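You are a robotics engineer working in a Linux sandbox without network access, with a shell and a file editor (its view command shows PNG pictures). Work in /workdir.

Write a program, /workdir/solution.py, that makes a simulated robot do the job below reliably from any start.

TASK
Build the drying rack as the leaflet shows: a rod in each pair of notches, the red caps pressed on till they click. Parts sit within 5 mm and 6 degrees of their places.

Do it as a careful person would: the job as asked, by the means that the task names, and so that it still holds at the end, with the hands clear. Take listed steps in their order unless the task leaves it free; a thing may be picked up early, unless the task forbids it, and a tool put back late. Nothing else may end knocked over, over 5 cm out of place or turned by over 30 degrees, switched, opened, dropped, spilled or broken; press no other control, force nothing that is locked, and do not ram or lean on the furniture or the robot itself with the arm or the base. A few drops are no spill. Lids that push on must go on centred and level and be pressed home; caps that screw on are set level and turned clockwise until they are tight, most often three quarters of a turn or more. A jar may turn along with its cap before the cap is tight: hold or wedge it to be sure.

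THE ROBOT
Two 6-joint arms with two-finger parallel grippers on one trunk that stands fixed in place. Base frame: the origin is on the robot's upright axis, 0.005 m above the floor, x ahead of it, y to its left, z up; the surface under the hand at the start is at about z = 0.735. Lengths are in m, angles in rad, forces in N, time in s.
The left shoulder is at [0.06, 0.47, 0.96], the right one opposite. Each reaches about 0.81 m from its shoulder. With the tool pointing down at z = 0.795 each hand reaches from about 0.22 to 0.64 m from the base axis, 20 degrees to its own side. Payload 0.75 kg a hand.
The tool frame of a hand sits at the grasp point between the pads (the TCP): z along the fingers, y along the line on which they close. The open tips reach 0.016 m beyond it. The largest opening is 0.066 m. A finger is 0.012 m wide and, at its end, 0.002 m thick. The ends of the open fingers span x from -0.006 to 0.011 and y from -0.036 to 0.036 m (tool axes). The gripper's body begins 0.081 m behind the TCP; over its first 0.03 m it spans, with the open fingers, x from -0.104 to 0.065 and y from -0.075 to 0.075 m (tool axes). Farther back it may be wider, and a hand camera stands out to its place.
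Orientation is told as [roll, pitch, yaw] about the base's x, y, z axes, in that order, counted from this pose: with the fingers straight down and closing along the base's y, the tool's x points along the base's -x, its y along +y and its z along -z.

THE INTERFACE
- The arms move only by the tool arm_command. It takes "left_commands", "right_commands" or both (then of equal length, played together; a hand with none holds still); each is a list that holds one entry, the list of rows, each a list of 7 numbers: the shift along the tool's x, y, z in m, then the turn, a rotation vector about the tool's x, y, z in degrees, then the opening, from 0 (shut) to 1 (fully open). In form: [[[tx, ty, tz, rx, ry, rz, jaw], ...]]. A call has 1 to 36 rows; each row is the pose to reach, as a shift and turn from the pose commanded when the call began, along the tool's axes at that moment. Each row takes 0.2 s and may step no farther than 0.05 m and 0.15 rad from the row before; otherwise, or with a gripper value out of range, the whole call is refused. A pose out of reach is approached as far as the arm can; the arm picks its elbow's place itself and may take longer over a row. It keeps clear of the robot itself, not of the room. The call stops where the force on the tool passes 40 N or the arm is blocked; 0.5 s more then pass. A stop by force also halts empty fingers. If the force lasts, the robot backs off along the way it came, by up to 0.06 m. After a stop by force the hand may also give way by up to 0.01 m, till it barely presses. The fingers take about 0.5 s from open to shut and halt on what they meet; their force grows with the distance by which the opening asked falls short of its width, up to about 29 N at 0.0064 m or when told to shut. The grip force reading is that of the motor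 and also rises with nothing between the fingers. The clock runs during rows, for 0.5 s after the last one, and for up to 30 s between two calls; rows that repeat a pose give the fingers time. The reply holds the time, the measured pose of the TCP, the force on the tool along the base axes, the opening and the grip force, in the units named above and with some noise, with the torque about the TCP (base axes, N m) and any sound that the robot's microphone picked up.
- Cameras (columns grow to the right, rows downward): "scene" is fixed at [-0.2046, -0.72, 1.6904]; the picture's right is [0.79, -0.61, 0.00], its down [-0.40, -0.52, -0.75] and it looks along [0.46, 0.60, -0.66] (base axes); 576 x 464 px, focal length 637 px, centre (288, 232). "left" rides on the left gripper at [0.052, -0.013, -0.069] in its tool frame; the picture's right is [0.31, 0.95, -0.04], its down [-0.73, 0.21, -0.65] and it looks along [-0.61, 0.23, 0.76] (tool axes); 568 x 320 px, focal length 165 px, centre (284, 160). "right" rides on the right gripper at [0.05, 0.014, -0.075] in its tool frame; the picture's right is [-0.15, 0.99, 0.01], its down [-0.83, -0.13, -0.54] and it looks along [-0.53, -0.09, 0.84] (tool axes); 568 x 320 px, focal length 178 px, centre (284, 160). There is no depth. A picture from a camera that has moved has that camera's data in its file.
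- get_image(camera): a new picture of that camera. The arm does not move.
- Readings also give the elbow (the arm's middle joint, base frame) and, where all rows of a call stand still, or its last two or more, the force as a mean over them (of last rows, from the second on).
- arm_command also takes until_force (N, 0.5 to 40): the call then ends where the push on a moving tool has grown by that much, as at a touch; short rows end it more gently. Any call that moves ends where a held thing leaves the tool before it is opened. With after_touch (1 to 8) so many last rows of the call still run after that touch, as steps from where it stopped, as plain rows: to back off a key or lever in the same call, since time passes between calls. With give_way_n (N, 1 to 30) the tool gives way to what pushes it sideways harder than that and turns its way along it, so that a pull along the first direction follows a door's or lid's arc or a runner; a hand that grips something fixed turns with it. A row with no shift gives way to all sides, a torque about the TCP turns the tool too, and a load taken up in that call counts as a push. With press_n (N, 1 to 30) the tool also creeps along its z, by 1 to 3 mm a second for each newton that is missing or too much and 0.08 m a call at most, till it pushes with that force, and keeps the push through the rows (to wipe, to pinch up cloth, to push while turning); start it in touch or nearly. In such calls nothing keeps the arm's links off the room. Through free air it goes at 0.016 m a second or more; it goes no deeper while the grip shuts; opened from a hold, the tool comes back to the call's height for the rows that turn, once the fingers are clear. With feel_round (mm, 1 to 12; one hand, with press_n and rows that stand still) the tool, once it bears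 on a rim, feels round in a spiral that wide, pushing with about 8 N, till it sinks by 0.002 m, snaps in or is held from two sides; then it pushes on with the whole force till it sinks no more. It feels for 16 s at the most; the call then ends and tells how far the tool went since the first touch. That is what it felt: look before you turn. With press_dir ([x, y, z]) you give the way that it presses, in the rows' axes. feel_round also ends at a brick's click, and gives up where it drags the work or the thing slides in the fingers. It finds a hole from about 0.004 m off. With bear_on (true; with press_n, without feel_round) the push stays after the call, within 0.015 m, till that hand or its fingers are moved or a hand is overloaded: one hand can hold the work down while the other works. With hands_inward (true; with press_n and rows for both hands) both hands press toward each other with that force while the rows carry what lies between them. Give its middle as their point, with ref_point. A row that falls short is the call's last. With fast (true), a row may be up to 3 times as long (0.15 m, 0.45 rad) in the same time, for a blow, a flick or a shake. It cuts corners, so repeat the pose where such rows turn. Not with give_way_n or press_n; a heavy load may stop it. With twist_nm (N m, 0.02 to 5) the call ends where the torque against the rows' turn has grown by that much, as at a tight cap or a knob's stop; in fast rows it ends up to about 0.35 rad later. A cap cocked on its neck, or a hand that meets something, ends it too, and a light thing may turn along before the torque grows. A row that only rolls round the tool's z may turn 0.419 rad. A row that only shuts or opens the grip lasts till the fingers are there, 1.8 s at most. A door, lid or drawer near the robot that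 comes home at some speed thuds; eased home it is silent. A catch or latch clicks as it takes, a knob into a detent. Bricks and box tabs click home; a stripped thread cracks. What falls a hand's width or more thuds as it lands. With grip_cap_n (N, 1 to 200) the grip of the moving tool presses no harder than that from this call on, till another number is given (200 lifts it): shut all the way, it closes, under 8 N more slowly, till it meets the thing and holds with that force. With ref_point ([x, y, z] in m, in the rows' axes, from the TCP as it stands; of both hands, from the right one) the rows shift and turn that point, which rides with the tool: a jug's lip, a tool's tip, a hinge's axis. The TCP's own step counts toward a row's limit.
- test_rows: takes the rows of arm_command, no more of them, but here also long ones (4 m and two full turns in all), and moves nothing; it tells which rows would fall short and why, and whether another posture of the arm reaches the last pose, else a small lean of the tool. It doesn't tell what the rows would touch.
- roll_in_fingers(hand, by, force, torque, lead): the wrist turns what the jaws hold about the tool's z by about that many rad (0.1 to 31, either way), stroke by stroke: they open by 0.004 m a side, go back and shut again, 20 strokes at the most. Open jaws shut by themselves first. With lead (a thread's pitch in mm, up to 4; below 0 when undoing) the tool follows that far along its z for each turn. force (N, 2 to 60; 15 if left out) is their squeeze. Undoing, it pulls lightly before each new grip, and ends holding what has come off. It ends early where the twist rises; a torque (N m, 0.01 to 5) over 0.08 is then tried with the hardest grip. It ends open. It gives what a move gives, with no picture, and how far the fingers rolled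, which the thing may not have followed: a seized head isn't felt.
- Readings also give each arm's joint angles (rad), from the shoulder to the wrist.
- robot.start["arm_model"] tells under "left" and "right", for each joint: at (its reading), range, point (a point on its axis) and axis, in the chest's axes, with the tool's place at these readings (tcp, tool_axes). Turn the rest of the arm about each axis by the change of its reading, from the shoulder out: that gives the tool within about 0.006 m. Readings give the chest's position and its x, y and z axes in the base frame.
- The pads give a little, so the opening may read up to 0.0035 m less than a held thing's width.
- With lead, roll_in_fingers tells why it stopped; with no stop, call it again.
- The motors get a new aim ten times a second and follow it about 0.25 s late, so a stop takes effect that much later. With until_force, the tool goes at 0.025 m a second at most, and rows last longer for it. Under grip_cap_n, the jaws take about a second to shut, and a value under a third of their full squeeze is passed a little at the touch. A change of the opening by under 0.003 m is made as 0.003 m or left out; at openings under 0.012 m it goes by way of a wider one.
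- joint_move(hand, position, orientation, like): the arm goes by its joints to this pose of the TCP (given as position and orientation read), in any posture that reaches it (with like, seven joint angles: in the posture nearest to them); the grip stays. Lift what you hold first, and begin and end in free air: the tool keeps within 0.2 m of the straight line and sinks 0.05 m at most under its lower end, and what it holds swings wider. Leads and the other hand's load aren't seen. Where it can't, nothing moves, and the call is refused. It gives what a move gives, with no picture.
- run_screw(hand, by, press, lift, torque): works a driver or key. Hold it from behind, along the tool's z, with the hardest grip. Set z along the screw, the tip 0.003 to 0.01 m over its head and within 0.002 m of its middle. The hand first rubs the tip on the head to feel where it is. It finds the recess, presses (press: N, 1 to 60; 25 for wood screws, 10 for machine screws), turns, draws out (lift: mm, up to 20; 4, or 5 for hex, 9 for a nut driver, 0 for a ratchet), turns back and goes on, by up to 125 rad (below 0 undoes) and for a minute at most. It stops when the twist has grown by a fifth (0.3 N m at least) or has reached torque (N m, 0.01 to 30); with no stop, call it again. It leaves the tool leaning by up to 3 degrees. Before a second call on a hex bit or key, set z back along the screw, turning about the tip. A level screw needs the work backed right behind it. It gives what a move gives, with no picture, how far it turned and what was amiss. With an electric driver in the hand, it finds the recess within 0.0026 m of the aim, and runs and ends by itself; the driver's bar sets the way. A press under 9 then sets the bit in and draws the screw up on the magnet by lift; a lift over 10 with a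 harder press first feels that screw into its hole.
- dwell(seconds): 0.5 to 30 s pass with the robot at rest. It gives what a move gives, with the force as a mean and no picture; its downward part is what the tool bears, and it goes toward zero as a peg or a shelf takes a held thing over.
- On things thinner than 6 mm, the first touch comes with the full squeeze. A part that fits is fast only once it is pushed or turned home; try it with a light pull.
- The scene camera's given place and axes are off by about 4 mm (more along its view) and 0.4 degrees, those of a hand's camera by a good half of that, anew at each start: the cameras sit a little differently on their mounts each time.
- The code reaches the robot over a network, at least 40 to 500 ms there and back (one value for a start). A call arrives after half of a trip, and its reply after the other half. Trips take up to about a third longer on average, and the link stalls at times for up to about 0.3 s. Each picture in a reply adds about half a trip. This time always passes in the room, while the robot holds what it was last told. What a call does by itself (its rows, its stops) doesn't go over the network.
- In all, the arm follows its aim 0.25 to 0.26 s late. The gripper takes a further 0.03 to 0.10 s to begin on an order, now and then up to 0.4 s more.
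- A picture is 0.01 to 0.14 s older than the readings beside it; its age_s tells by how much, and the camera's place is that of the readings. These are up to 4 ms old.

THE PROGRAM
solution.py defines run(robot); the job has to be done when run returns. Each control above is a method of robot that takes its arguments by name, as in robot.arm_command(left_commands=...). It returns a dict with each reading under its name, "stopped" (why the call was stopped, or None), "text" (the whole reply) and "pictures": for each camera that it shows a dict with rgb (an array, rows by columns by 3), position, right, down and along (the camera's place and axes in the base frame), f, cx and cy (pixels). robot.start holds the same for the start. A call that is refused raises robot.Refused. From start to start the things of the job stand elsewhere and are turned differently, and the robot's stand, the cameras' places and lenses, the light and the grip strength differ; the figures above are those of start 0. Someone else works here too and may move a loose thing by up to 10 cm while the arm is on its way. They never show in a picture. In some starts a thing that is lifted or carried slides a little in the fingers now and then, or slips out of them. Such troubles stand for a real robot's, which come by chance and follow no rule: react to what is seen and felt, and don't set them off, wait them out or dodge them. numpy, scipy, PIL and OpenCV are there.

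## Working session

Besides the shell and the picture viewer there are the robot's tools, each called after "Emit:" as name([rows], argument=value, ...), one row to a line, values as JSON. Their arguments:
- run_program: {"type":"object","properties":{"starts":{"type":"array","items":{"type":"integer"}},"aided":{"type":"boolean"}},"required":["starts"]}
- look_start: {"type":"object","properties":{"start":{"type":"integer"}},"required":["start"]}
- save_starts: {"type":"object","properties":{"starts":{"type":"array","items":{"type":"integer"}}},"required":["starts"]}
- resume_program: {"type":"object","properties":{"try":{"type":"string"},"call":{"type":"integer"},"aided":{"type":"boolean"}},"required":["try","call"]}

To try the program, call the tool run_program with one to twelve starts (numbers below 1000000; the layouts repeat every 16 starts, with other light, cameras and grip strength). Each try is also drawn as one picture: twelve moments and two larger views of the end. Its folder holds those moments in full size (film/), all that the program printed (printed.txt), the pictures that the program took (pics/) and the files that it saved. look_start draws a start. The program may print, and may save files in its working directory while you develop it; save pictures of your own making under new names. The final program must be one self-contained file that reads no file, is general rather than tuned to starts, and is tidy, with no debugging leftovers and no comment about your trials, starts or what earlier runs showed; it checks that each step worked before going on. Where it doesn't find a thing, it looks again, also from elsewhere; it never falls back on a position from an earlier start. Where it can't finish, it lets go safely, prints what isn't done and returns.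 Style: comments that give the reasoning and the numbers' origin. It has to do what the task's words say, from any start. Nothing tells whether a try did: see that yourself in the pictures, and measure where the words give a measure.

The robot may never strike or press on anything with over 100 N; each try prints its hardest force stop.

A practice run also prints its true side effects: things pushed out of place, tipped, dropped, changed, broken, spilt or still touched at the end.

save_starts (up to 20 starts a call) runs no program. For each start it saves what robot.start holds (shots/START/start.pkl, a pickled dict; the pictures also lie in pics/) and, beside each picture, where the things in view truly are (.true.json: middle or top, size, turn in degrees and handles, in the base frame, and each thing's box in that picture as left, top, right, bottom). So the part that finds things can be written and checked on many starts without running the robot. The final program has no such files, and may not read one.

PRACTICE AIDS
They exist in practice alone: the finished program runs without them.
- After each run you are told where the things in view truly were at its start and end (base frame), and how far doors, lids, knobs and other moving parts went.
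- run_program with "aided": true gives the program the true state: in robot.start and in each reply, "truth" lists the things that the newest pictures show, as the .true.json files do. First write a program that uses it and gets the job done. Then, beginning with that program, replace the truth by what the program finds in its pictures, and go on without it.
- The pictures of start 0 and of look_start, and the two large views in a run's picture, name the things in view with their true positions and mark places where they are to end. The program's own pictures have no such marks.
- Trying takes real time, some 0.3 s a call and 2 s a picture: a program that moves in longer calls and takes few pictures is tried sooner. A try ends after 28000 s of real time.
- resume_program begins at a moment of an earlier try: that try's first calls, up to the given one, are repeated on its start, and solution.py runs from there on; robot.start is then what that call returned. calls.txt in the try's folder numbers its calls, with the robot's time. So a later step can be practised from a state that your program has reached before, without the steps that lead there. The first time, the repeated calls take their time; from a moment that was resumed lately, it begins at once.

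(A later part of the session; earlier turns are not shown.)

```bash
cd /workdir && cat src/e_vision.py
```

```text
# ---------------------------------------------------------------- seeing

OPPONENTS = np.float32([[0.33, 1, 0.5], [0.33, -1, 0.5], [0.33, 0, -1]])  # brightness and two colour differences
DICE = np.random.default_rng(0)

Fit = namedtuple("Fit", "support weakest length share pose update")


def soft(x):
    return np.clip(0.5 + x, 0, 1)


def agreement(slopes, angle):
    """1 where the colour changes only along the angle, 0.25 where it has no direction, 0 where only across."""
    cosine = (slopes[..., 1] * np.cos(2 * angle) + slopes[..., 2] * np.sin(2 * angle)) / (slopes[..., 0] + 1e-3)
    return np.square((1 + cosine) / 2)


class View:
    """One picture, with the maps that are drawn from it."""

    def __init__(self, camera, picture):
        self.camera, self.rgb, self.f = camera, np.array(picture["rgb"]), picture["f"]
        self.centre = np.array([picture["cx"], picture["cy"]]) - 0.5
        self.size = np.array(self.rgb.shape[1::-1])
        u, _, v = np.linalg.svd(np.c_[picture["right"], picture["down"], picture["along"]])
        self.given = pose(picture["position"], u @ v)
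        smooth = cv2.GaussianBlur(self.rgb.astype(np.float32), (0, 0), 0.6)
        self.colour = smooth @ OPPONENTS
        h, s, v = cv2.split(cv2.cvtColor(smooth / 255, cv2.COLOR_RGB2HSV))
        self.paint = {name: soft((stray - abs(wrap(h - hue, 360))) / 8) * soft(2 * (s - pale) / abs(pale))
                      * soft((rich - s) * 10) * soft((v - dark) * 10)
                      for name, (hue, stray, pale, rich, dark) in PAINTS.items()}
        self.near_paint = np.array([cv2.dilate(like, np.ones((5, 5))) for like in self.paint.values()])
        gx, gy = cv2.Sobel(self.colour, -1, 1, 0) / 8, cv2.Sobel(self.colour, -1, 0, 1) / 8
        xx, xy, yy = (np.einsum("ijk,ijk->ij", a, b) for a, b in ((gx, gx), (gx, gy), (gy, gy)))
        self.slopes = np.dstack([xx + yy, xx - yy, 2 * xy])  # squared, and as a vector at twice their angle
        self.grain = 3 + 1.5 * np.percentile(xx + yy, 40)    # squared slope that noise and texture make
        self.maps = {}

    def project(self, points):
        return points[..., :2] / np.maximum(points[..., 2:], 1e-6) * self.f + self.centre

    def pixels(self, uv):
        return np.moveaxis(np.rint(uv).clip(0, self.size - 1).astype(int), -1, 0)

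    def shows(self, points, border=3):
        uv = self.project(points)
        return np.all((uv > border) & (uv < self.size - 1 - border), -1) & (points[..., 2] > 0.02)

    def ridges(self, blur):
        """Edge strength in eight directions, blurred, less that of the surroundings so that clutter doesn't draw."""
        if blur not in self.maps:
            power = self.slopes[..., 0]
            strength = np.sqrt(power) / (np.sqrt(power) + 8)
            layers = [strength * agreement(self.slopes, np.float32(i * np.pi / 8)) ** 2 for i in range(8)]
            self.maps[blur] = blur * np.array([cv2.GaussianBlur(a, (0, 0), blur) - cv2.blur(a, (8 * blur + 5,) * 2)
                                               for a in layers])
        return self.maps[blur]

    def edges_near(self, uv, normal, reach, paints):
        """For each place, how far along its normal the likeliest edge lies, and how much that one counts."""
        steps = np.arange(-reach - 1, reach + 1.01, 0.5)
        grid = (uv[:, None] + steps[:, None] * normal[:, None]).astype(np.float32)
        along = np.float32(normal[:, None, ::-1] * (1, -1))
        profile = sum(cv2.remap(self.colour, grid + i * along, None, cv2.INTER_CUBIC, borderMode=cv2.BORDER_REPLICATE)
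                      for i in (-1, 0, 1)) / 3
        slope = norm(profile[:, 2:] - profile[:, :-2])
        a, b, c = slope[:, :-2], slope[:, 1:-1], slope[:, 2:]
        peak = (b >= a) & (b > c)
        offset = steps[2:-2] + peak * 0.25 * (a - c) / np.minimum(a - 2 * b + c, -1e-6)
        x, y = self.pixels(grid[:, 2:-2])
        lined_up = agreement(cv2.remap(self.slopes, grid[:, 2:-2], None, cv2.INTER_LINEAR), heading(normal.T)[:, None])
        worth = peak * self.near_paint[paints[:, None], y, x] * soft(2 * lined_up - 1) * b ** 2 / (b ** 2 + self.grain)
        best = np.arange(len(uv)), (worth * b ** 0.35 * np.exp(-2 * (offset / reach) ** 2)).argmax(1)
        return offset[best], worth[best]


class Fitter:
    """Lays a thing's edges onto one picture, starting from where it is believed to be.

    The unknowns are its pose (6) and size, a shift of the picture (2) and a swelling of round flanks.
    The last three, and a little of the others, stand for what shading and blur do to all edges alike.
    """

    SLACK = np.r_[spread(0.12, 0.04), 0.002, 0.15, 0.15, 0.5]

    def __init__(self, belief, view, thing):
        self.belief, self.view, self.thing = belief, view, thing
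        self.T, G = belief.relative(view.camera, thing)
        self.G = np.pad(G, ((0, 3), (0, 0)))
        self.S = self.G @ belief.P @ self.G.T + np.diag(self.SLACK ** 2)
        self.u = np.zeros(10)

    def model(self):
        T, size = self.T @ nudge(self.u[:6]), self.belief.scale * np.exp(self.u[6])
        return T, size, inv(T)[:3, 3] / size

    def choose_visible(self):
        belief, shape = self.belief, self.thing.shape
        T, size, eye = self.model()
        points = shape.outline(eye)[0]
        framed = self.view.shows(apply(T, points * size))
        if framed.sum() < 8:
            return False
        facing = ~hidden(placed(shape.solids, pose(), 1, -0.2 * MM), eye, points)
        seen = np.flatnonzero(framed & facing)
        # What stands in front has moved by its share of the correction found so far.
        kept, belief.x = belief.x, belief.x + belief.P @ self.G.T @ np.linalg.solve(self.S, self.u)
        screens = placed(belief.screens(self.view.camera, [self.thing]), inv(belief.camera(self.view.camera)[0]))
        belief.x = kept
        self.seen = seen[~hidden(screens, np.zeros(3), apply(T, points[seen] * size))]
        self.paints, self.telling = shape.paints[self.seen], shape.telling[self.seen]
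        self.share = self.telling.sum() / max(1, shape.telling[facing].sum())
        return len(self.seen) >= 8

    def samples(self):
        """Pixels, normals and lengths of the visible edge samples, and how the pixels go with the unknowns."""
        T, size, eye = self.model()
        points, outward = (a[self.seen] for a in self.thing.shape.outline(eye))
        points, steps = points * size, self.thing.shape.edges[self.seen, 3:6] * size
        ahead = apply(T, points)
        depth = ahead[:, 2, None, None]
        D = self.view.f / depth * (T[:2, :3] - ahead[:, :2, None] / depth * T[2, :3])
        step, swell = (D @ steps[..., None])[..., 0], unit((D @ outward[..., None])[..., 0])
        J = np.concatenate([D, np.cross(points[:, None], D), D @ points[..., None],
                            np.tile(np.eye(2), (len(D), 1, 1)), swell[..., None]], -1)
        uv = self.view.project(ahead) + J[..., 7:] @ self.u[7:]
        return uv, unit(step[:, ::-1] * (-1, 1)), norm(step), J

    def search(self):
        """Breeds guesses against ever sharper edge maps, where the doubt is more than a pixel."""
        uv, normal, length, J = self.samples()
        weight = length.clip(0, 4) * self.telling
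        pick = DICE.choice(len(uv), 200, p=weight / weight.sum())
        root = np.linalg.cholesky(self.S)
        uv, J, layer = uv[pick], J[pick] @ root, np.rint(heading(normal[pick].T) * 8 / np.pi).astype(int) % 8
        doubt = np.sqrt(np.square(J).sum((1, 2)).mean())
        if doubt < 1.3:
            return
        guesses = DICE.normal(size=(2500, 10)) * np.linspace(0, 2.6, 2500)[:, None] ** 0.5
        for blur in [b for b in (4, 4, 2, 2, 1, 1) if b < 0.5 * doubt or b == 1]:
            x, y = self.view.pixels(uv + np.tensordot(guesses, J, (1, 2)))
            paint = 0.3 + 0.7 * self.view.near_paint[self.paints[pick], y, x]
            score = (self.view.ridges(blur)[layer, y, x] * paint).mean(1) - 0.002 * norm(guesses) ** 2
            best = guesses[np.argsort(-score)[:40]]
            a, b, c = best[DICE.integers(40, size=(3, 1000))]
            guesses = a + 0.6 * DICE.random((1000, 1)) * (b - c) + DICE.normal(size=a.shape) * 0.5 * blur / doubt
            guesses[:40] = best
        self.u = root @ best[0]

    def run(self):
        """The fit, or None if the thing isn't in sight. Of its edges, share are in sight and support there."""
        if not self.choose_visible():
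            return None
        self.search()
        if self.u.any() and not self.choose_visible():
            return None
        for reach in (4, 4, 3, 3, 2, 2, 2):
            uv, normal, length, J = self.samples()
            J = np.einsum("ni,nij->nj", normal, J)
            offset, worth = self.view.edges_near(uv, normal, reach, self.paints)
            weight = (length / 3).clip(0, 1) * worth / (1 + (4 * offset / reach) ** 2) ** 1.5
            weight *= 1 / 0.45 ** 2 / (1 + weight.sum() / 100)  # 0.45 px each, and neighbours err together
            information, pull = J.T @ (weight[:, None] * J), J.T @ (weight * (offset + J @ self.u))
            self.u = self.S @ np.linalg.solve(np.eye(10) + information @ self.S, pull)
        there, length = worth * np.exp(-offset ** 4), length.clip(1e-3, 5)
        support = np.average(there, weights=length * self.telling)
        weakest = min(np.average(there, weights=length * (self.telling == sort)) for sort in set(self.telling))
        surprise = self.u @ np.linalg.solve(self.S, self.u)
        return Fit(support - 0.003 * max(0, surprise - 12), weakest, length.sum(), self.share,
                   self.belief.where(self.thing) @ nudge(self.u[:6]), (self.G, self.S, information, pull))


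def bars(belief, view, kind, count):
    """Poses in which a lying part of this kind might be seen: bars of its paint and size that stand out sideways."""
    shape = SHAPES[kind]
    C = belief.camera(view.camera)[0]
    length, width = shape.length * belief.scale, shape.width * belief.scale
    across = min(width / 4, 0.008)
    along = max(length / 32, across)
    flank, n = round((width / 2 + max(0.004, 0.06 * width)) / across), round(length / along) // 2 * 2 + 1
    # The scene camera is searched over all that the arms reach, a hand's camera in the 0.35 m before it.
    middle, radius = ((0.5, 0), 0.72) if view.camera == "scene" else (C[:2, 3] + 0.1 * C[:2, 2], 0.35)
    middle = np.r_[middle, belief.table + 0.02]
    lens = np.array([[view.f, 0, view.centre[0]], [0, view.f, view.centre[1]], [0, 0, 1]])
    picture = np.dstack([view.colour, view.paint[shape.paint]]).astype(np.float32)
    size = int(2 * radius / along), int(2 * radius / across)
    peaks = []
    for yaw in np.arange(0, np.pi, np.pi / 3 if kind == "cap" else min(0.6 * width / length, 0.1)):
        R = rot(yaw * EZ)
        grid = pose(middle, R) @ np.array([[along, 0, -radius], [0, across, -radius], [0, 0, 0], [0, 0, 1]])
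        H = lens @ (inv(C) @ grid)[:3]
        top = cv2.warpPerspective(picture, H, size, flags=cv2.INTER_LINEAR | cv2.WARP_INVERSE_MAP)
        top = cv2.blur(top, (n // 12 * 2 + 1, 1))
        before = H[2, 0] * np.arange(size[0]) + H[2, 1] * np.arange(size[1])[:, None] + H[2, 2] > 0.03
        sides = [(top - np.roll(top, i * flank, 0))[..., :3] for i in (-1, 1)]
        contrast = np.sqrt(np.einsum("ijk,ijk->ij", *sides).clip(0))
        bar = before * cv2.blur(top[..., 3], (1, flank // 2 * 2 + 1)) * contrast / (contrast + 12)
        beyond = cv2.blur(bar, (5, 1))
        score = cv2.blur(bar, (n, 1)) - 0.4 * (np.roll(beyond, n // 2 + 3, 1) + np.roll(beyond, -(n // 2) - 3, 1))
        for j, i in zip(*np.nonzero((score > 0.15) & (score == cv2.dilate(score, np.ones((2 * flank - 1, n)))))):
            peaks.append((score[j, i], (grid @ (i, j, 1))[:3], R))
    kept = []
    for _, p, R in sorted(peaks, key=lambda peak: -peak[0])[:1000]:
        within_reach = p[0] > 0.19 and min(norm((p - s)[:2]) for s in SHOULDER.values()) < 0.82
        twin = any(np.all(abs((p - T[:3, 3]) @ T[:3, :2]) < (length * 0.6, width * 0.8))
                   and (kind != "base" or abs(R[:, 0] @ T[:3, 0]) > 0.97) for T in kept)
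        if within_reach and not twin and len(kept) < count:
            kept.append(pose(p, R))
    if kind in ("post", "rod"):
        # These lie in rows, and the one next to the tray's rim hardly stands out.
        for other in (thing for thing in belief.on("table") if thing.kind == kind):
            R = axes_along(EZ, belief.where(other)[:3, 2])
            kept += [pose(belief.middle(other) + side * R[:, 1], R) for side in (-0.036, 0.036)]
    ways = (0, np.pi) if kind == "post" else (0,)
    return [T @ pose(R=rot(way * EZ)) @ sized(shape.lying, belief.scale) for T in kept for way in ways]


def sized(T, scale):
    return pose(T[..., :3, 3] * scale, T[..., :3, :3])


def apart(balls, others):
    """The gap between two sets of balls; below zero where they overlap."""
    return (norm(balls[:, None, :3] - others[:, :3]) - balls[:, 3:] - others[:, 3]).min(initial=1.0)


def trial(belief, view, thing, T):
    """Fits a missing thing as if it lay about at T. None where that place is taken or out of sight."""
    def taken(T):
        core = belief.balls(thing, T) * (1, 1, 1, 0.2)
        return any(apart(core, belief.balls(other)) < 0 for other in belief.known())

    if taken(T):
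        return None
    frame = T @ inv(sized(thing.shape.lying, belief.scale))
    if thing is belief.base:
        belief.put(thing, "table", shifted(T, (belief.table - T[2, 3]) * EZ), spread((12, 12, 0), (0, 0, 5)), frame)
    else:
        belief.put(thing, "table", T, spread((4 + 45 * thing.shape.length, 4, 4), (1, 1, 2)), frame)
    fit = Fitter(belief, view, thing).run()
    thing.parent = None
    return fit if fit and fit.length > 25 and not taken(fit.pose) else None


def sightings(belief, view, thing):
    """Where a picture may show a missing thing, the likeliest place first."""
    fits = [trial(belief, view, thing, T) for T in bars(belief, view, thing.kind, 2 * KIT[thing.kind] + 10)]
    return sorted((fit for fit in fits if fit and fit.support > 0.35), key=lambda fit: -fit.support)


def find(belief, view, kind, support, share):
    """Takes the missing parts of a kind that a picture shows beyond doubt into the belief. Tells how many."""
    missing = belief.missing(kind)
    count = len(missing)
    for first in sightings(belief, view, missing[0]) if missing else []:
        fit = trial(belief, view, missing[0], first.pose) if missing else None
        if fit and fit.support > max(support, first.support - 0.06) and fit.share > share:
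            missing.pop(0).parent = "table"
            belief.learn(*fit.update)
    return count - len(missing)
```

```bash
cd /workdir && cat src/f_motion.py src/g_looking.py
```

```text
# ---------------------------------------------------------------- moving

class Setback(Exception):
    """A step didn't work out. The job takes stock and tries again."""


class Room:
    """What one arm has to keep clear of, as things stand."""

    FAR = 0.04  # gaps wider than this aren't told apart

    def __init__(self, belief, hand, but=(), other_arm=True):
        self.belief, self.hand = belief, hand
        self.load = [belief.balls(thing, thing.local) for thing in belief.on(hand) if thing not in but]
        balls = [belief.balls(thing) for thing in belief.known() if thing.parent != hand and thing not in but]
        if other_arm:
            balls += [belief.arm_balls(OTHER[hand], q) for q in (None, *belief.bound_for[OTHER[hand]])]
        self.balls = np.concatenate([np.zeros((0, 4)), *balls])
        self.solids = TRUNK
        if belief.base.parent:
            plate = placed(belief.base.shape.solids[:1], belief.where(belief.base), belief.scale)
            self.solids = np.concatenate([TRUNK, plate, belief.leaflet])

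    def gaps(self, q, opening=None, load=None):
        """The least gap to anything, for each of some postures."""
        links = [shifted(T, self.belief[self.hand, "stand"]) for T in forward(self.hand, np.atleast_2d(q))]
        opening = self.belief.opening[self.hand] if opening is None else opening
        gaps = np.full(len(links[0]), self.FAR)
        for limb in self.belief.limbs[self.hand]:
            T = limb.frame(links, opening)
            margin = 0 if limb.finger else 0.004 if limb.link == 2 else 0.012
            i, j = np.nonzero(norm(apply(T, [limb.middle]) - self.balls[:, :3]) < limb.radius + self.FAR)
            local = np.einsum("ni,nij->nj", self.balls[j, :3] - T[i, :3, 3], T[i, :3, :3])
            np.minimum.at(gaps, i, outside(limb.solid[None], local) - self.balls[j, 3] - margin)
            skin = apply(T, limb.skin)
            floor = self.belief.table + (0 if limb.finger else 0.014)  # only fingers go below the trays' rims
            gaps = np.minimum(gaps, np.minimum(outside(self.solids, skin), skin[..., 2] - floor).min(1) - margin)
        for balls in self.load if load is None else load:
            centres = apply(links[2], balls[:, :3])
            free = np.minimum(outside(self.solids, centres), centres[..., 2] - self.belief.table)
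            if len(self.balls):
                distance, nearest = cKDTree(self.balls[:, :3]).query(centres)
                free = np.minimum(free, distance - self.balls[nearest, 3])
            gaps = np.minimum(gaps, (free - balls[:, 3]).min(1))
        return gaps

    def route(self, start, goal):
        """Postures to go through, straight in the joints, 25 mm clear of all but what is near at either end."""
        ends = np.array([start, goal])
        end_gaps, end_tools = self.gaps(ends), forward(self.hand, ends)[2]

        def free(a, b):
            for spacing in (0.08, 0.015):
                q = np.linspace(a, b, int(sweep(self.hand, a, b) / spacing) + 3)
                away = norm(forward(self.hand, q)[2][:, None, :3, 3] - end_tools[:, :3, 3])
                if np.any(self.gaps(q) < np.minimum((0.7 * end_gaps - 0.002 + 0.1 * away).min(1), 0.025)):
                    return False
            return True

        if free(start, goal):
            return [start, goal]
        # Else by way of one or two chance postures, the shortest detours first.
        vias = start + DICE.random((900, 1)) * (goal - start) + DICE.normal(size=(900, 6)) * DICE.random((900, 1))
        vias = vias[in_range(vias) & in_workspace(forward(self.hand, vias)[2])]
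        vias = vias[self.gaps(vias) > 0.03]
        reached = [], []
        for via in sorted(vias, key=lambda q: norm(q - start) + norm(q - goal))[:120]:
            for end, found in zip(ends, reached):
                if free(end, via):
                    found.append(via)
            for a, b in itertools.product(reached[0][-4:], reached[1][-4:]):
                if (a is via or b is via) and (a is b or free(a, b)):
                    return [start, a, goal] if a is b else [start, a, b, goal]
        raise Setback("no free way for the %s arm" % self.hand)


def in_workspace(tools):
    """Over the table and the robot's own plate: what stands elsewhere in the room isn't known."""
    return (abs(tools[..., 1, 3]) < 0.75) & (tools[..., 0, 3] > 0.1)


def sweep(hand, a, b):
    """About how far the gripper, or the end of a part in it, travels between two postures."""
    tools = forward(hand, np.linspace(a, b, 5))[2]
    return norm(np.diff(apply(tools, [0.12 * EX, -0.12 * EX, -WRIST * EZ]), axis=0)).max(1).sum()


class Arms:
    """Sends the commands, and makes up for the joints' sag and friction from the readings."""

    FULL_OPENING = 0.066
    # For each joint, from commanded against read angles: how far it droops for a metre of lever, how far it
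    # trails its command, by how much it wobbles while the arm moves, and its N m for each rad that it gives.
    DROOP = np.array([0, 2.0, 1.3, 3.0, 1.4, 0]) * DEG
    FRICTION = np.array([0.08, 0.8, 0.35, 0.18, 0.15, 0.1]) * DEG
    WOBBLE = np.array([0.06, 0.1, 0.15, 0.17, 0.17, 0.17]) * DEG
    STIFFNESS = np.array([60, 265, 227, 90, 50, 15])

    def __init__(self, robot, belief):
        self.robot, self.belief = robot, belief
        self.take_in(robot.start)
        self.aim = {hand: self.read_pose(hand) for hand in HANDS}
        self.jaws = dict(belief.opening)
        self.trim = {hand: np.zeros((2, 6)) for hand in HANDS}  # learnt on the spot: more droop, more friction
        self.astray = set(HANDS)  # hands whose commanded pose isn't known exactly
        self.heard = ""

    def read_pose(self, hand):
        R = Rotation.from_euler("xyz", self.reply[hand + "_orientation"]).as_matrix()
        return pose(self.reply[hand + "_position"], R @ np.diag([-1.0, 1, -1]))

    def take_in(self, reply):
        self.reply = reply
        for hand in HANDS:
            self.belief.read(hand, inverse(hand, self.read_pose(hand)))
            self.belief.opening[hand] = reply[hand + "_opening"]

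    def send(self, hand, poses, **options):
        """One call. Raises a Setback if it ended early."""
        steps = inv(self.aim[hand]) @ poses
        jaw = min(1, self.jaws[hand] / self.FULL_OPENING)
        rows = np.c_[steps[:, :3, 3], rotvec(steps[:, :3, :3]) / DEG, np.full(len(steps), jaw)].round(6)
        self.take_in(self.robot.arm_command(**{hand + "_commands": [rows.tolist()]}, **options))
        self.aim[hand] = poses[-1]
        self.heard += self.reply["text"]
        if self.reply["stopped"] or "out of reach" in self.reply["text"]:
            self.aim[hand] = self.read_pose(hand)
            self.astray.add(hand)
            raise Setback("the %s arm stopped: %s" % (hand, self.reply["stopped"] or "out of reach"))

    def anchor(self, hand):
        """Rows count from the commanded pose, which isn't told. A joint move to where the hand is makes it known."""
        position, orientation = (list(self.reply[hand + key]) for key in ("_position", "_orientation"))
        aim = self.read_pose(hand)
        try:
            self.take_in(self.robot.joint_move(hand=hand, position=position, orientation=orientation,
                                               like=list(self.reply[hand + "_joint angles"])))
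        except self.robot.Refused:
            return
        self.aim[hand] = aim
        self.astray.discard(hand)

    def play(self, hand, legs, speed=1.0):
        """Runs through legs of commanded postures, easing in and out of each, within the rows' limits."""
        poses = []
        for q in legs:
            tools = forward(hand, q)[2]
            turn = norm(rotvec(tools[1:, :3, :3] @ tools[:-1, :3, :3].swapaxes(1, 2)))
            rows = np.max([norm(np.diff(tools[:, :3, 3], axis=0)) / 0.046, turn / 0.14,
                           abs(np.diff(q, axis=0)).max(1) / 0.2], axis=0) / speed
            clock = np.r_[0, np.cumsum(rows + 1e-9)]
            n = int(clock[-1] + min(clock[-1], 1) + 1)
            shares = np.where(np.arange(n) % max(n - 1, 1), 1, 0.5)
            ticks = np.cumsum(shares) / shares.sum() * clock[-1]
            poses += list(forward(hand, np.stack([np.interp(ticks, clock, joint) for joint in q.T], -1))[2])
        while poses:
            # A rotation vector is ambiguous from half a turn on.
            turn = norm(rotvec((inv(self.aim[hand]) @ poses[:36])[:, :3, :3]))
            n = np.argmax(np.r_[turn, 4] > 2.95)
            self.send(hand, np.array(poses[:n]))
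            poses = poses[n:]

    def way(self, change):
        """Which way each joint has to be urged. One that is within its wobble of the goal is left to stick."""
        return np.sign(change) * np.minimum(1, (change / self.WOBBLE) ** 2)

    def command(self, hand, q, way, push=0.0):
        """The angles to ask for, so that the joints come to q and the tool bears straight down with push N."""
        droop, friction = self.trim[hand]
        lead = (self.DROOP - push / self.STIFFNESS) * jacobian(hand, q)[2] + droop + (self.FRICTION + friction) * way
        return (q + lead).clip(JOINT_LOW, JOINT_HIGH)

    def travel(self, hand, T):
        """Goes through free air to a tool pose, to within a few mm."""
        belief = self.belief
        goal = belief.reading_for(hand, T)
        route = Room(belief, hand).route(belief.posture(hand), goal + belief.sag(hand, goal))
        if hand in self.astray:
            self.anchor(hand)
        self.trim[hand] *= 0.4
        commands = [inverse(hand, self.aim[hand])]
        commands += [self.command(hand, b - belief.sag(hand, b), self.way(b - a)) for a, b in zip(route, route[1:])]
        self.play(hand, [np.linspace(a, b, 60) for a, b in zip(commands, commands[1:])], 0.8 if belief.on(hand) else 1)

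    def step(self, hand, T, push=None):
        """A short, straight move. In free air, that is with no push given, it learns from how it lands."""
        belief, here = self.belief, self.belief.where(hand)
        whole = gap(here, T)
        n = int(max(norm(whole[:3]) / 0.015, norm(whole[3:]) / 0.06)) + 1
        q = np.array([belief.reading[hand]] + [belief.reading_for(hand, advanced(here, whole * (i + 1) / n))
                                               for i in range(n)])
        ways = self.way(np.diff(q, axis=0) * n)
        # A longer move first takes up the friction, or the joints would set off one after the other.
        rows = [(q[0], 0.8 * ways[0])] * (n > 1) + list(zip(q[1:], ways))
        poses = [self.aim[hand]]
        for angles, way in rows:
            stride = gap(poses[-1], forward(hand, self.command(hand, angles, way, push or 0))[2])
            parts = int(max(norm(stride[:3]) / 0.03, norm(stride[3:]) / 0.1)) + 1
            poses += [advanced(poses[-1], stride * (i + 1) / parts) for i in range(parts)]
        self.send(hand, np.array(poses[1:37]))
        if push is None:
            miss = (q[-1] - belief.reading[hand]).clip(-DEG, DEG)
            lesson = 0.85 * miss - 0.5 * miss.clip(-2 * self.WOBBLE, 2 * self.WOBBLE)
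            self.trim[hand] = (self.trim[hand] + [0.75 * lesson, 0.25 * lesson * ways[-1]]).clip(-1.5 * DEG, 1.5 * DEG)

    def off(self, hand, T, points=((0, 0, 0),)):
        """How far some points of the tool's frame are from where the pose T has them. Height counts by half."""
        return norm((apply(T, points) - apply(self.belief.where(hand), points)) * (1, 1, 0.5)).max()

    def settle(self, hand, T, within, points=((0, 0, 0),), tries=6):
        for _ in range(tries):
            if self.off(hand, T, points) > within:
                self.step(hand, T)

    def ease(self, hand):
        """Asks for no more than the pose that the arm has, so that it doesn't spring when it comes free."""
        self.trim[hand] *= 0.5
        self.step(hand, self.belief.where(hand), 0)

    def grip(self, hand, opening):
        if opening != self.jaws[hand]:
            self.jaws[hand] = opening
            self.send(hand, self.aim[hand][None])


# ---------------------------------------------------------------- looking

class Eyes:
    """Takes the pictures, and brings the cameras to where they see well."""

    TRUSTED = 0.45  # a fit with less support is taken to have missed

    def __init__(self, robot, belief, arms):
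        self.robot, self.belief, self.arms = robot, belief, arms
        self.last = {camera: View(camera, robot.get_image(camera=camera)["pictures"][camera])
                     for camera in (*HANDS, "scene")}
        belief.mount["scene"] = self.last["scene"].given
        for hand in HANDS:
            belief.mount[hand] = inv(arms.read_pose(hand)) @ self.last[hand].given
            belief.limbs[hand] = limbs(belief.mount[hand][:3, 3])

    def snap(self, camera):
        view = self.last[camera] = View(camera, self.robot.get_image(camera=camera)["pictures"][camera])
        self.recall(view)
        return view

    def recall(self, view):
        """A hand camera's place tells where its arm read to be."""
        if view.camera in HANDS:
            self.belief.read(view.camera, inverse(view.camera, view.given @ inv(self.belief.mount[view.camera])))

    def study(self, view, things):
        """Fits the things one by one, so that each narrows the search for the next. Gives those in sight."""
        belief, fits = self.belief, {}
        for thing in things:
            fit = Fitter(belief, view, thing).run()
            if not fit or fit.length < 20:
                continue
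            if fit.support < 0.6 and fit.share > 0.35:
                P = belief.P.copy()
                belief.unsettle(thing, 3)
                moved = Fitter(belief, view, thing).run()
                if moved and moved.share > 0.35 and moved.support > max(0.58, fit.support + 0.15):
                    fit = moved
                else:
                    belief.P = P
            fits[thing] = fit
            if fit.support > self.TRUSTED:
                belief.learn(*fit.update)
        return fits

    def look(self, camera, things):
        """Those of the things that a new picture shows about where they were believed to be."""
        if not any(Fitter(self.belief, self.last[camera], thing).choose_visible() for thing in things):
            return set()
        return {thing for thing, fit in self.study(self.snap(camera), things).items() if fit.support > self.TRUSTED}

    def vantage(self, hand, points, things, near=0.14, bonus=None):
        """Takes the free hand to where its camera sees most of the points. False if there is no such place."""
        belief, n = self.belief, 6000
        mount = belief.mount[hand]
        sight = unit(np.c_[DICE.normal(size=(n, 2)), -0.25 - abs(DICE.normal(size=n))])
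        distance = near + 0.3 * DICE.random(n) ** 2
        eyes = points.mean(0) - sight * distance[:, None]
        # In the tool's axes the clear part of the picture lies ahead of and between the fingertips.
        clear = np.c_[DICE.uniform(-0.6, -0.05, n), DICE.uniform(-0.3, 0.3, n), np.ones(n)]
        R = axes_along(sight, DICE.normal(size=(n, 3))) @ axes_along(clear, EX).swapaxes(1, 2)
        tools = pose(eyes - R @ mount[:3, 3], R)
        q = inverse(hand, tools)
        keep = in_range(q) & in_workspace(tools) & (tools[:, 2, 3] > belief.table + 0.07)
        tools, q, eyes, sight, distance = (a[keep] for a in (tools, q, eyes, sight, distance))
        local = apply(inv(tools), points)
        fingers = np.array([placed(limb.solid, limb.frame([pose()] * 3, Arms.FULL_OPENING), 1, 2 * MM)
                            for limb in belief.limbs[hand] if limb.finger])
        framed = (self.last[hand].shows(apply(inv(mount), local), 14)
                  & ~hidden(fingers, mount[:3, 3], local.reshape(-1, 3)).reshape(local.shape[:2]))
        ease = -1.5 * distance - 0.04 * abs(q - belief.posture(hand)).max(1) - 0.05 * strain(q)
        ease += bonus(q, sight) if bonus else 0
        room, rated = Room(belief, hand), []
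        order = np.argsort(-framed.mean(1) - ease)[:500]
        for i in order[room.gaps(q[order], Arms.FULL_OPENING) > 0.03][:30]:
            share = (framed[i] & ~hidden(belief.screens(hand, things, q[i]), eyes[i], points)).mean()
            rated += [(share + ease[i], i)] if share > 0.2 else []
        for _, i in sorted(rated, reverse=True)[:3]:
            try:
                self.arms.travel(hand, tools[i])
                self.arms.grip(hand, Arms.FULL_OPENING)
                return True
            except Setback:
                continue
        return False

    def stand_aside(self, hand):
        """Takes an arm back, out of the other one's way and out of the scene camera's view of the table."""
        belief = self.belief
        table = np.mgrid[0.22:0.72:12j, -0.58:0.58:24j, 0.76:0.76:1j].reshape(3, -1).T
        q = np.array([(pan, lift, bend, 0, np.pi - lift - bend, belief.posture(hand)[5].clip(-2.5, 2.5))
                      for pan in np.linspace(-1.5, 1.5, 13)
                      for lift, bend in ((-0.9, 2.5), (-0.4, 2.05), (0, 1.7), (0.5, 1.1))])
        tools = shifted(forward(hand, q)[2], belief[hand, "stand"])
        cost = [hidden(np.concatenate(belief.arm_solids(hand, 3 * MM, posture)), belief.mount["scene"][:3, 3],
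                       table).mean() for posture in q] + 0.006 * norm(q - belief.posture(hand))
        cost += (Room(belief, hand).gaps(q) < 0.035) | (abs(abs(tools[:, 1, 3]) - 0.58) > 0.24)
        if norm(q[cost.argmin()] - belief.posture(hand)) > 0.1:
            self.arms.travel(hand, tools[cost.argmin()])

    def overview(self):
        for hand in sorted(HANDS, key=lambda hand: len(self.belief.on(hand))):
            self.stand_aside(hand)
        return self.snap("scene")

    def close_view(self, points, things=(), slant=0.0):
        """A picture of some points from about above, by the nearer free hand. None if neither gets there."""
        wish = unit(slant * np.r_[unit(DICE.normal(size=2)), 0] - EZ)
        for hand in sorted(HANDS, key=lambda hand: norm(points.mean(0) - SHOULDER[hand])):
            if not self.belief.on(hand):
                self.stand_aside(OTHER[hand])
                if self.vantage(hand, points, things, 0.15, lambda q, sight: 0.7 * sight @ wish):
                    return self.snap(hand)
        return None

    def seek(self, kind, thorough):
        """Finds missing parts. The scene camera only gives hints, since wood grain and tray rims mislead it."""
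        belief = self.belief
        if not belief.missing(kind):
            return
        sample = belief.missing(kind)[0]
        spots = [belief.landmarks(sample, fit.pose) for fit in sightings(belief, self.last["scene"], sample)]
        if thorough:
            patch = np.c_[0.09 * circle(8), np.zeros(8)] + np.r_[DICE.uniform(-0.05, 0.05, 2), belief.table + 0.03]
            spots[4:4] = [patch + (x, y, 0) for y in (0.1, -0.1, -0.3, -0.5, 0.3, 0.5) for x in (0.33, 0.55)]
        views = 18 if thorough else KIT[kind] + 1
        for points in spots:
            core = np.c_[points, np.full(len(points), 0.003)][5:7]
            if not views or not belief.missing(kind):
                break
            if len(points) > 8 and any(apart(core, belief.balls(other)) < 0 for other in belief.known()):
                continue
            views -= 1
            view = self.close_view(points, slant=0.3)
            if view:
                self.study(view, [thing for thing in belief.known() if norm(belief.middle(thing) - points[5]) < 0.25])
                for _ in range(3):
                    if not find(belief, view, kind, 0.6, 0.85 if kind == "post" else 0.5):
                        break

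    def find_base(self):
        belief = self.belief
        belief.base.parent = None
        found = find(belief, self.overview(), "base", 0.5, 0.4)
        for y in (0, 0.25, -0.25):
            view = None if found else self.close_view(np.c_[0.15 * circle(8) + (0.48, y), np.full(8, 0.9)])
            found = found or (view and find(belief, view, "base", 0.5, 0.4))
        if not found:
            raise Setback("the base isn't to be seen")
        if not len(belief.leaflet):
            # The leaflet stands behind the base and leans back; this slab is in front of wherever that may be.
            behind = pose(belief.where(belief.base)[:3, 3] + 0.16 * EX, rot(30 * DEG * EY))
            belief.leaflet = placed(box((0, -0.3, 0.06), (0.3, 0.3, 0.4))[None], behind)

    def calibrate(self):
        """Each camera looks at the base out of very different postures, which tells the arm's errors apart."""
        belief, base = self.belief, self.belief.base
        belief.x, belief.P = np.zeros(len(belief.x)), np.diag(belief.prior ** 2)
        self.find_base()
        views = [self.last["scene"]]
        points = apply(belief.where(base), base.shape.edges[::40, :3])
        for hand in HANDS:
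            postures = [belief.posture(hand)]

            def novelty(q, _):
                return 0.4 * norm((q[:, None] - postures) * (1, 1, 1, 1, 1.5, 0.6)).min(1).clip(0, 1.5)

            for _ in range(6):
                if self.vantage(hand, points, [base], 0.2, novelty):
                    postures.append(belief.posture(hand))
                    views.append(self.snap(hand))
                    self.study(views[-1], [base])
            self.stand_aside(hand)
        views.append(self.snap("scene"))
        first, last = (Fitter(belief, view, base).run() for view in (views[0], views[-1]))
        if first and last and abs(first.support - last.support) > 0.15:
            raise Setback("the base was moved meanwhile")
        # The first fits were reckoned about poses that were degrees off, so all are gone through once more.
        now, agreed = dict(belief.reading), []
        belief.P = np.diag(belief.prior ** 2)
        belief.unsettle(base, 4)
        for view in views:
            self.recall(view)
            agreed += [view.camera for fit in self.study(view, [base]).values() if fit.support > self.TRUSTED]
        for hand in HANDS:
            belief.read(hand, now[hand])
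        if min(agreed.count(hand) for hand in HANDS) < 4:
            raise Setback("the pictures of the base don't agree")
```

```bash
cd /workdir && cat src/h_seats.py src/i_plan.py
```

```text
# ---------------------------------------------------------------- where the parts go

class Seat:
    """The place of one part, told by the points at which it rests on the parts before it.

    mates: pairs of a seat and a point (mm) of its part. ledges: the heights (mm) above the end position at
    which the part can catch on its way down. leeway: how far (mm) to the side it may be and still go in.
    force: the push (N) that takes it home.
    """

    def __init__(self, kind, mates=(), ledges=(0,), leeway=8, force=0, upright=np.eye(3)):
        self.kind, self.mates, self.force, self.upright = kind, mates, force, upright
        self.ledges, self.leeway = np.array(ledges) * MM, leeway * MM
        self.part, self.done, self.setbacks = None, False, 0

    @property
    def bearers(self):
        return [seat.part for seat, _ in self.mates]

    @property
    def hover(self):
        return self.ledges[0] + 0.03

    def points(self, belief, lift=0.0):
        """Where the part meets its bearers when it is so far above the end. Posts guide it along their own axes."""
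        guided = min(lift, self.ledges[0])
        return np.array([apply(belief.where(seat.part), [np.array(point) * MM * belief.scale + guided * EZ])[0]
                         for seat, point in self.mates]) + (lift - guided) * EZ

    def pose(self, belief, lift=0.0, like=None):
        """The part's pose there. Of the orientations that are as good, the one nearest to like."""
        points = self.points(belief, lift)
        span = points[-1] - points[0]
        if like is not None and len(points) == 2:
            span = span * np.sign(span @ like[:, 2 if self.kind == "rod" else 0] + 1e-9)
        R = self.upright if len(points) == 1 else axes_along(span, EZ) if self.kind == "rod" else axes_along(EZ, span)
        if like is not None and SHAPES[self.kind].is_round:
            R = swing(like[:, 2], R[:, 2]) @ like
        return pose(points.mean(0), R)

    def misfit(self, belief, part):
        """How high a part is at each bearer, how far to the side of its way at the most, and how much it is turned."""
        T = belief.where(part)
        lift = T[2, 3] - self.pose(belief)[2, 3]
        wanted, points = self.pose(belief, lift, T[:3, :3]), self.points(belief, lift)
        off = apply(T @ inv(wanted), points) - points
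        return lift + off[:, 2], norm(off[:, :2]).max(), norm(gap(wanted, T)[3:])

    def holds_home(self, belief, part):
        """The task allows 5 mm and 6 degrees; the rest is left for what the pictures get wrong."""
        heights, aside, turn = self.misfit(belief, part)
        return heights.max() < (1.6 if self.kind == "cap" else 2.8) * MM and heights.min() > -5 * MM \
            and aside < 3.6 * MM and turn < (8 if self.kind == "cap" else 3.5) * DEG


def rack(belief):
    """The seats, in the leaflet's steps. Within a step the far ones come first, so that nothing is reached over."""
    base = Seat("base")
    base.part = belief.base
    ends = [[Seat("post", [(base, (x, y, SOCKET_FLOOR))], [SOCKET_TOP - SOCKET_FLOOR], 2, 12)
             for y in (-SOCKET_Y, SOCKET_Y)] for x in (-SOCKET_X, SOCKET_X)]
    posts = ends[0] + ends[1]
    teal = [Seat("teal rail", [(post, (0, 0, COLLAR)) for post in pair],
                 [POST_LENGTH - COLLAR, SHOULDER_HEIGHT - COLLAR], 2.4, 5) for pair in ends]
    yellow = [Seat("yellow rail", [(post, (0, 0, SHOULDER_HEIGHT)) for post in pair],
                   [POST_LENGTH - SHOULDER_HEIGHT], 2.4, 5) for pair in ends]
    caps = [Seat("cap", [(post, (0, 0, SHOULDER_HEIGHT + BAR))], [POST_LENGTH - SHOULDER_HEIGHT - BAR], 2.2, 30)
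            for post in posts]
    lower, upper = ([Seat("rod", [(rail, (x, 0, BAR + 6)) for rail in rails], [TOOTH - BAR], 6, 1) for x in NOTCHES]
                    for rails in (teal, yellow))
    return [posts, teal, lower, yellow, caps, upper]


# ---------------------------------------------------------------- choosing grips

PAD = np.array([1.5, 0, 9.5]) * MM  # where on the pads a part is held: the tips then reach 6.5 mm past its middle
STANDOFF = 0.055                    # where a hand waits and looks, back along its fingers
TIPS = np.array([(x, y, 16) for x in (-4, 7) for y in (-1000, 1000)]) * MM  # y in half openings
# The gripper as a few balls (x, y, z, radius), to tell quickly whether two of them fit on one part.
GRIPPER = np.array([(1, 0, 6, 20), (0, 0, -20, 34), (0, 0, -55, 47), (0, 50, -94, 38), (0, -50, -94, 38),
                    (0, 0, -140, 58), (0, 0, -200, 60), (-80, 0, -115, 45), (48, 0, -77, 36)]) * MM


class Grips:
    """The ways to hold one kind of part, as poses of the tool in the part's frame, and the part's symmetries."""

    def __init__(self, belief, kind):
        shape = SHAPES[kind]
        across, down = rot(-90 * DEG * EY), rot(np.pi * EX)
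        self.twins = pose(R=turns(EZ, np.arange(24) * np.pi / 12 if shape.is_round else [0, np.pi]))
        leans = range(-45, 46, 15)
        # The spots along posts and rods lie between the cradles that carry them in the trays.
        if kind == "post":
            spots = [((0, 0, s), across, range(-42, 43, 7)) for s in (54, 62, 112, 126)]
        elif kind == "rod":
            spots = [((0, 0, s), across, leans) for s in (0, 32, 64)]
            self.twins = np.r_[self.twins, self.twins @ pose(R=down)]
        elif kind == "cap":
            spots = [((0, 0, 10 + min(lean / 25, 2)), down, [lean]) for lean in (*range(0, 60, 8), 90, 132, 180)]
        else:  # from above, from the side and from below; the teeth are as high as the bar is wide
            spots = [((x, 0, 10.5), down, leans) for x in (0, 36, 76)]
            spots += [((x, 0, 11), rot(90 * DEG * EX), leans) for x in (-36, 0, 36)]
            spots += [((x, 0, 8), np.eye(3), (-30, 0, 30)) for x in (0, 76)]
        grips = [(pose(np.array(spot) * MM * belief.scale, R @ rot(lean * DEG * EY) @ rot(facing * EZ))
                  @ pose(-PAD - shallow * MM * EZ), 0.3 * np.sin(lean * DEG) ** 2 + 0.5 * shallow)
                 for spot, R, angles in spots for lean in angles for facing in (0, np.pi)
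                 for shallow in ((0, 3.2) if kind in ("post", "rod") and not lean else (0,))]  # off the bare table
        self.width = shape.width * belief.scale
        self.opening = self.width + (0.013 if shape.is_round else 0.009)
        balls, edges = shape.balls * belief.scale, shape.edges[:, :3] * belief.scale
        grips = [(H, cost) for H, cost in grips if all(self.roomy(belief.limbs[hand], H, balls, edges) for hand in HANDS)]
        self.holds = np.array([H for H, _ in grips])
        lever = norm(apply(self.holds, [PAD])[:, 0] - balls[:, :3].mean(0))
        self.effort = np.array([cost for _, cost in grips]) + 5 * lever
        self.passing = np.array([self.shared(H).min(1) for H in self.holds])

    def roomy(self, arm, hold, balls, edges):
        """Whether only the pads touch a part that is held so."""
        links, edges = [hold] * 3, edges[abs(apply(inv(hold), edges)[:, 1]) > self.width / 2 + MM]
        for limb in (limb for limb in arm if limb.link == 2):
            body = placed(limb.solid[None], limb.frame(links, self.width - 0.008))
            gaps = outside(body, edges) - 0.002 if limb.finger else outside(body, balls[:, :3]) - balls[:, 3] - 0.007
            if np.any(gaps < 0):
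                return False
        return True

    def shared(self, hold):
        """The cost of taking a part over from that hold, by each hold and twin. Hands best come from opposite sides."""
        others = inv(hold) @ self.twins @ self.holds[:, None]
        balls = apply(others, GRIPPER[:, :3])
        gaps = (norm(balls[..., None, :] - GRIPPER[:, :3]) - GRIPPER[:, 3] - GRIPPER[:, 3:]).min((-1, -2))
        return np.where(gaps > 0.01, 2 + 0.4 * others[..., 2, 2] + np.exp(-gaps / 0.015), np.inf)


def way_out(belief, part):
    """Shifts that lift a part clear. One whose end lies under the robot's plate is first drawn out lengthwise."""
    balls = belief.balls(part)
    under = 0.215 - balls[:, 0].min()  # the plate reaches to 0.19 m
    along = unit((balls[balls[:, 0].argmax(), :3] - balls[balls[:, 0].argmin(), :3]) * (1, 1, 0) + 1e-4 * EX)
    if under < 0:
        return [0.025 * EZ, 0.06 * EZ]
    out = under * (along / along[0] if along[0] > 0.6 else EX)
    return [0.017 * EZ, out + 0.017 * EZ, out + 0.06 * EZ]


def rate(belief, grips, hand, part, T, shifts, holds=None):
    """The cost of each hold and twin on a part at T: the hand comes and goes along its fingers, or with the shifts."""
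    spare = 1.0 if holds is None else 0.5  # a hold that is already taken isn't given up for a hair's breadth
    tools = T @ grips.twins @ (grips.holds if holds is None else holds)[:, None]
    stations = [tools @ pose(-back * EZ) for back in (0, 0.02, STANDOFF)] + [shifted(tools, by) for by in shifts]
    q = inverse(hand, shifted(np.array(stations), -belief[hand, "stand"]))
    read = q - belief[hand, "zero"]
    balls = belief.balls(part, T)
    tips = apply(tools, TIPS * (1, grips.opening / 2 + 0.002, 1))[..., 2].min(-1)
    floor = min((balls[:, 2] - balls[:, 3]).min(), belief.table + 0.005)  # a tray's floor is 5 mm thick, its rim 13 high
    ok = in_range(read, spare).all(0) & (abs(q - q[0]).max((0, -1)) < 0.9) & (tips > floor + 1.5 * MM * spare)
    gaps, room = np.full(ok.shape, Room.FAR), Room(belief, hand, [part], other_arm=False)
    for postures in q:
        if ok.any():
            gaps[ok] = np.minimum(gaps[ok], room.gaps(postures[ok], grips.opening))
            ok &= gaps > (3 * spare - 2.5) * MM
    low = (belief.table + 0.014 - tips).clip(0, 0.01)
    return np.where(ok, 0.4 * strain(read).max(0) + 1.5 * np.exp(-gaps.clip(0) / 0.004) + 30 * low, np.inf)


def best(costs):
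    return np.unravel_index(np.argmin(costs), costs.shape)


class Plan:
    """The cheapest way to bring a part to a seat: which hand holds it how, and whether it has to change hands."""

    def __init__(self, belief, grips, part, seat):
        self.belief, self.grips, self.part, self.seat = belief, grips, part, seat
        # After a setback chance has a say, so that the same thing isn't tried again and again.
        effort = grips.effort + min(1.5, 0.4 * seat.setbacks) * DICE.random(len(grips.holds))
        direct = {hand: effort + self.placing(hand).min(1) for hand in HANDS}
        self.to_go = direct
        for _ in range(3):
            self.to_go = {hand: np.minimum(direct[hand], effort + (grips.passing + self.to_go[OTHER[hand]]).min(1))
                          for hand in HANDS}

    def placing(self, hand, holds=None):
        """A hold is the better, the nearer its camera is to where the part goes in, and if it sees that place."""
        belief, seat = self.belief, self.seat
        T = seat.pose(belief)
        lifts = np.linspace(0, seat.hover, int(seat.hover / 0.04) + 2)[1:, None] * EZ
        tools = T @ (self.grips.holds if holds is None else holds)
        rays = apply(inv(tools), seat.points(belief, -0.01)) - belief.mount[hand][:3, 3]
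        # The picture is clear from its upper edge to the fingertips.
        blind = np.all((rays[..., 0] > 0.15 * rays[..., 2]) | (rays[..., 0] < -0.5 * rays[..., 2]), 1)
        sight = (0.012 * norm(rays).max(1) + 0.001 * blind * (len(seat.mates) == 1)) / seat.leeway
        return rate(belief, self.grips, hand, self.part, T, lifts, holds) + sight[:, None]

    def picking(self, T=None):
        """Cost, hand and hold for taking the part up from where it lies, or from T."""
        belief, grips, choices = self.belief, self.grips, []
        shifts = way_out(belief, self.part) if T is None else [0.06 * EZ]
        for hand in HANDS:
            costs = rate(belief, grips, hand, self.part, belief.where(self.part) if T is None else T, shifts)
            costs += self.to_go[hand][:, None] + min(0.6, 0.2 * self.seat.setbacks) * DICE.random(costs.shape)
            i, j = best(costs)
            choices.append((costs[i, j], hand, grips.twins[j] @ grips.holds[i]))
        return min(choices, key=lambda choice: choice[0])

    def setting(self):
        """Cost and the part's orientation for setting it in with the hold that it is in."""
        costs = self.placing(self.part.parent, inv(self.part.local)[None])[0]
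        return costs.min(), (self.seat.pose(self.belief) @ self.grips.twins[costs.argmin()])[:3, :3]

    def passing(self):
        return self.grips.shared(inv(self.part.local)) + self.to_go[OTHER[self.part.parent]][:, None]

    def meeting(self):
        """Where the giving hand holds the part out, and the taking hand's hold: low, over the middle of the table."""
        belief, part, n = self.belief, self.part, 2500
        giver, taker = part.parent, OTHER[part.parent]
        costs = self.passing()
        i, j = np.unravel_index(np.argsort(costs, None)[:80], costs.shape)
        holds = self.grips.twins[j] @ self.grips.holds[i]
        spots = DICE.uniform((0.3, -0.15, 0.08), (0.55, 0.15, 0.36), (n, 3)) + belief.table * EZ
        R = axes_along(unit(spots - SHOULDER[giver]) - 0.3 * EZ + 0.5 * DICE.normal(size=(n, 3)), DICE.normal(size=(n, 3)))
        offers = pose(spots - R @ belief.balls(part, part.local)[:, :3].mean(0), R)
        q = inverse(giver, shifted(offers, -belief[giver, "stand"]))
        keep = np.flatnonzero(in_range(q - belief[giver, "zero"]))[:700]
        keep = keep[Room(belief, giver, other_arm=False).gaps(q[keep]) > 0.035]
        tools = {giver: offers[keep, None], taker: offers[keep, None] @ part.local @ holds}
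        total = costs[i, j] + (2 * norm(spots[keep] - belief.middle(belief.base))
                               + 0.06 * abs(q[keep] - belief.posture(giver)).max(1))[:, None]
        for hand in HANDS:
            read = inverse(hand, np.array([tools[hand], tools[hand] @ pose(-STANDOFF * EZ)])) - belief[hand, "zero"]
            smooth = in_range(read).all(0) & (abs(read[0] - read[1]).max(-1) < 0.6)
            total = total + np.where(smooth, 0.5 * strain(read).max(0), np.inf)
        room = Room(belief, taker, [part], other_arm=False)
        fixed = room.balls
        for a, b in zip(*np.unravel_index(np.argsort(total, None)[:300], total.shape)):
            way = inverse(taker, np.array([tools[taker][a, b] @ pose(-back * EZ) for back in (0, STANDOFF)]))
            room.balls = fixed
            if total[a, b] < np.inf and room.gaps(way, Arms.FULL_OPENING).min() > 0.03:
                room.balls = belief.arm_balls(giver, q[keep[a]])
                if room.gaps(way, self.grips.opening).min() > 0.012:
                    return offers[keep[a]], holds[b]
        raise Setback("no room to pass the %s from hand to hand" % part.kind)
```

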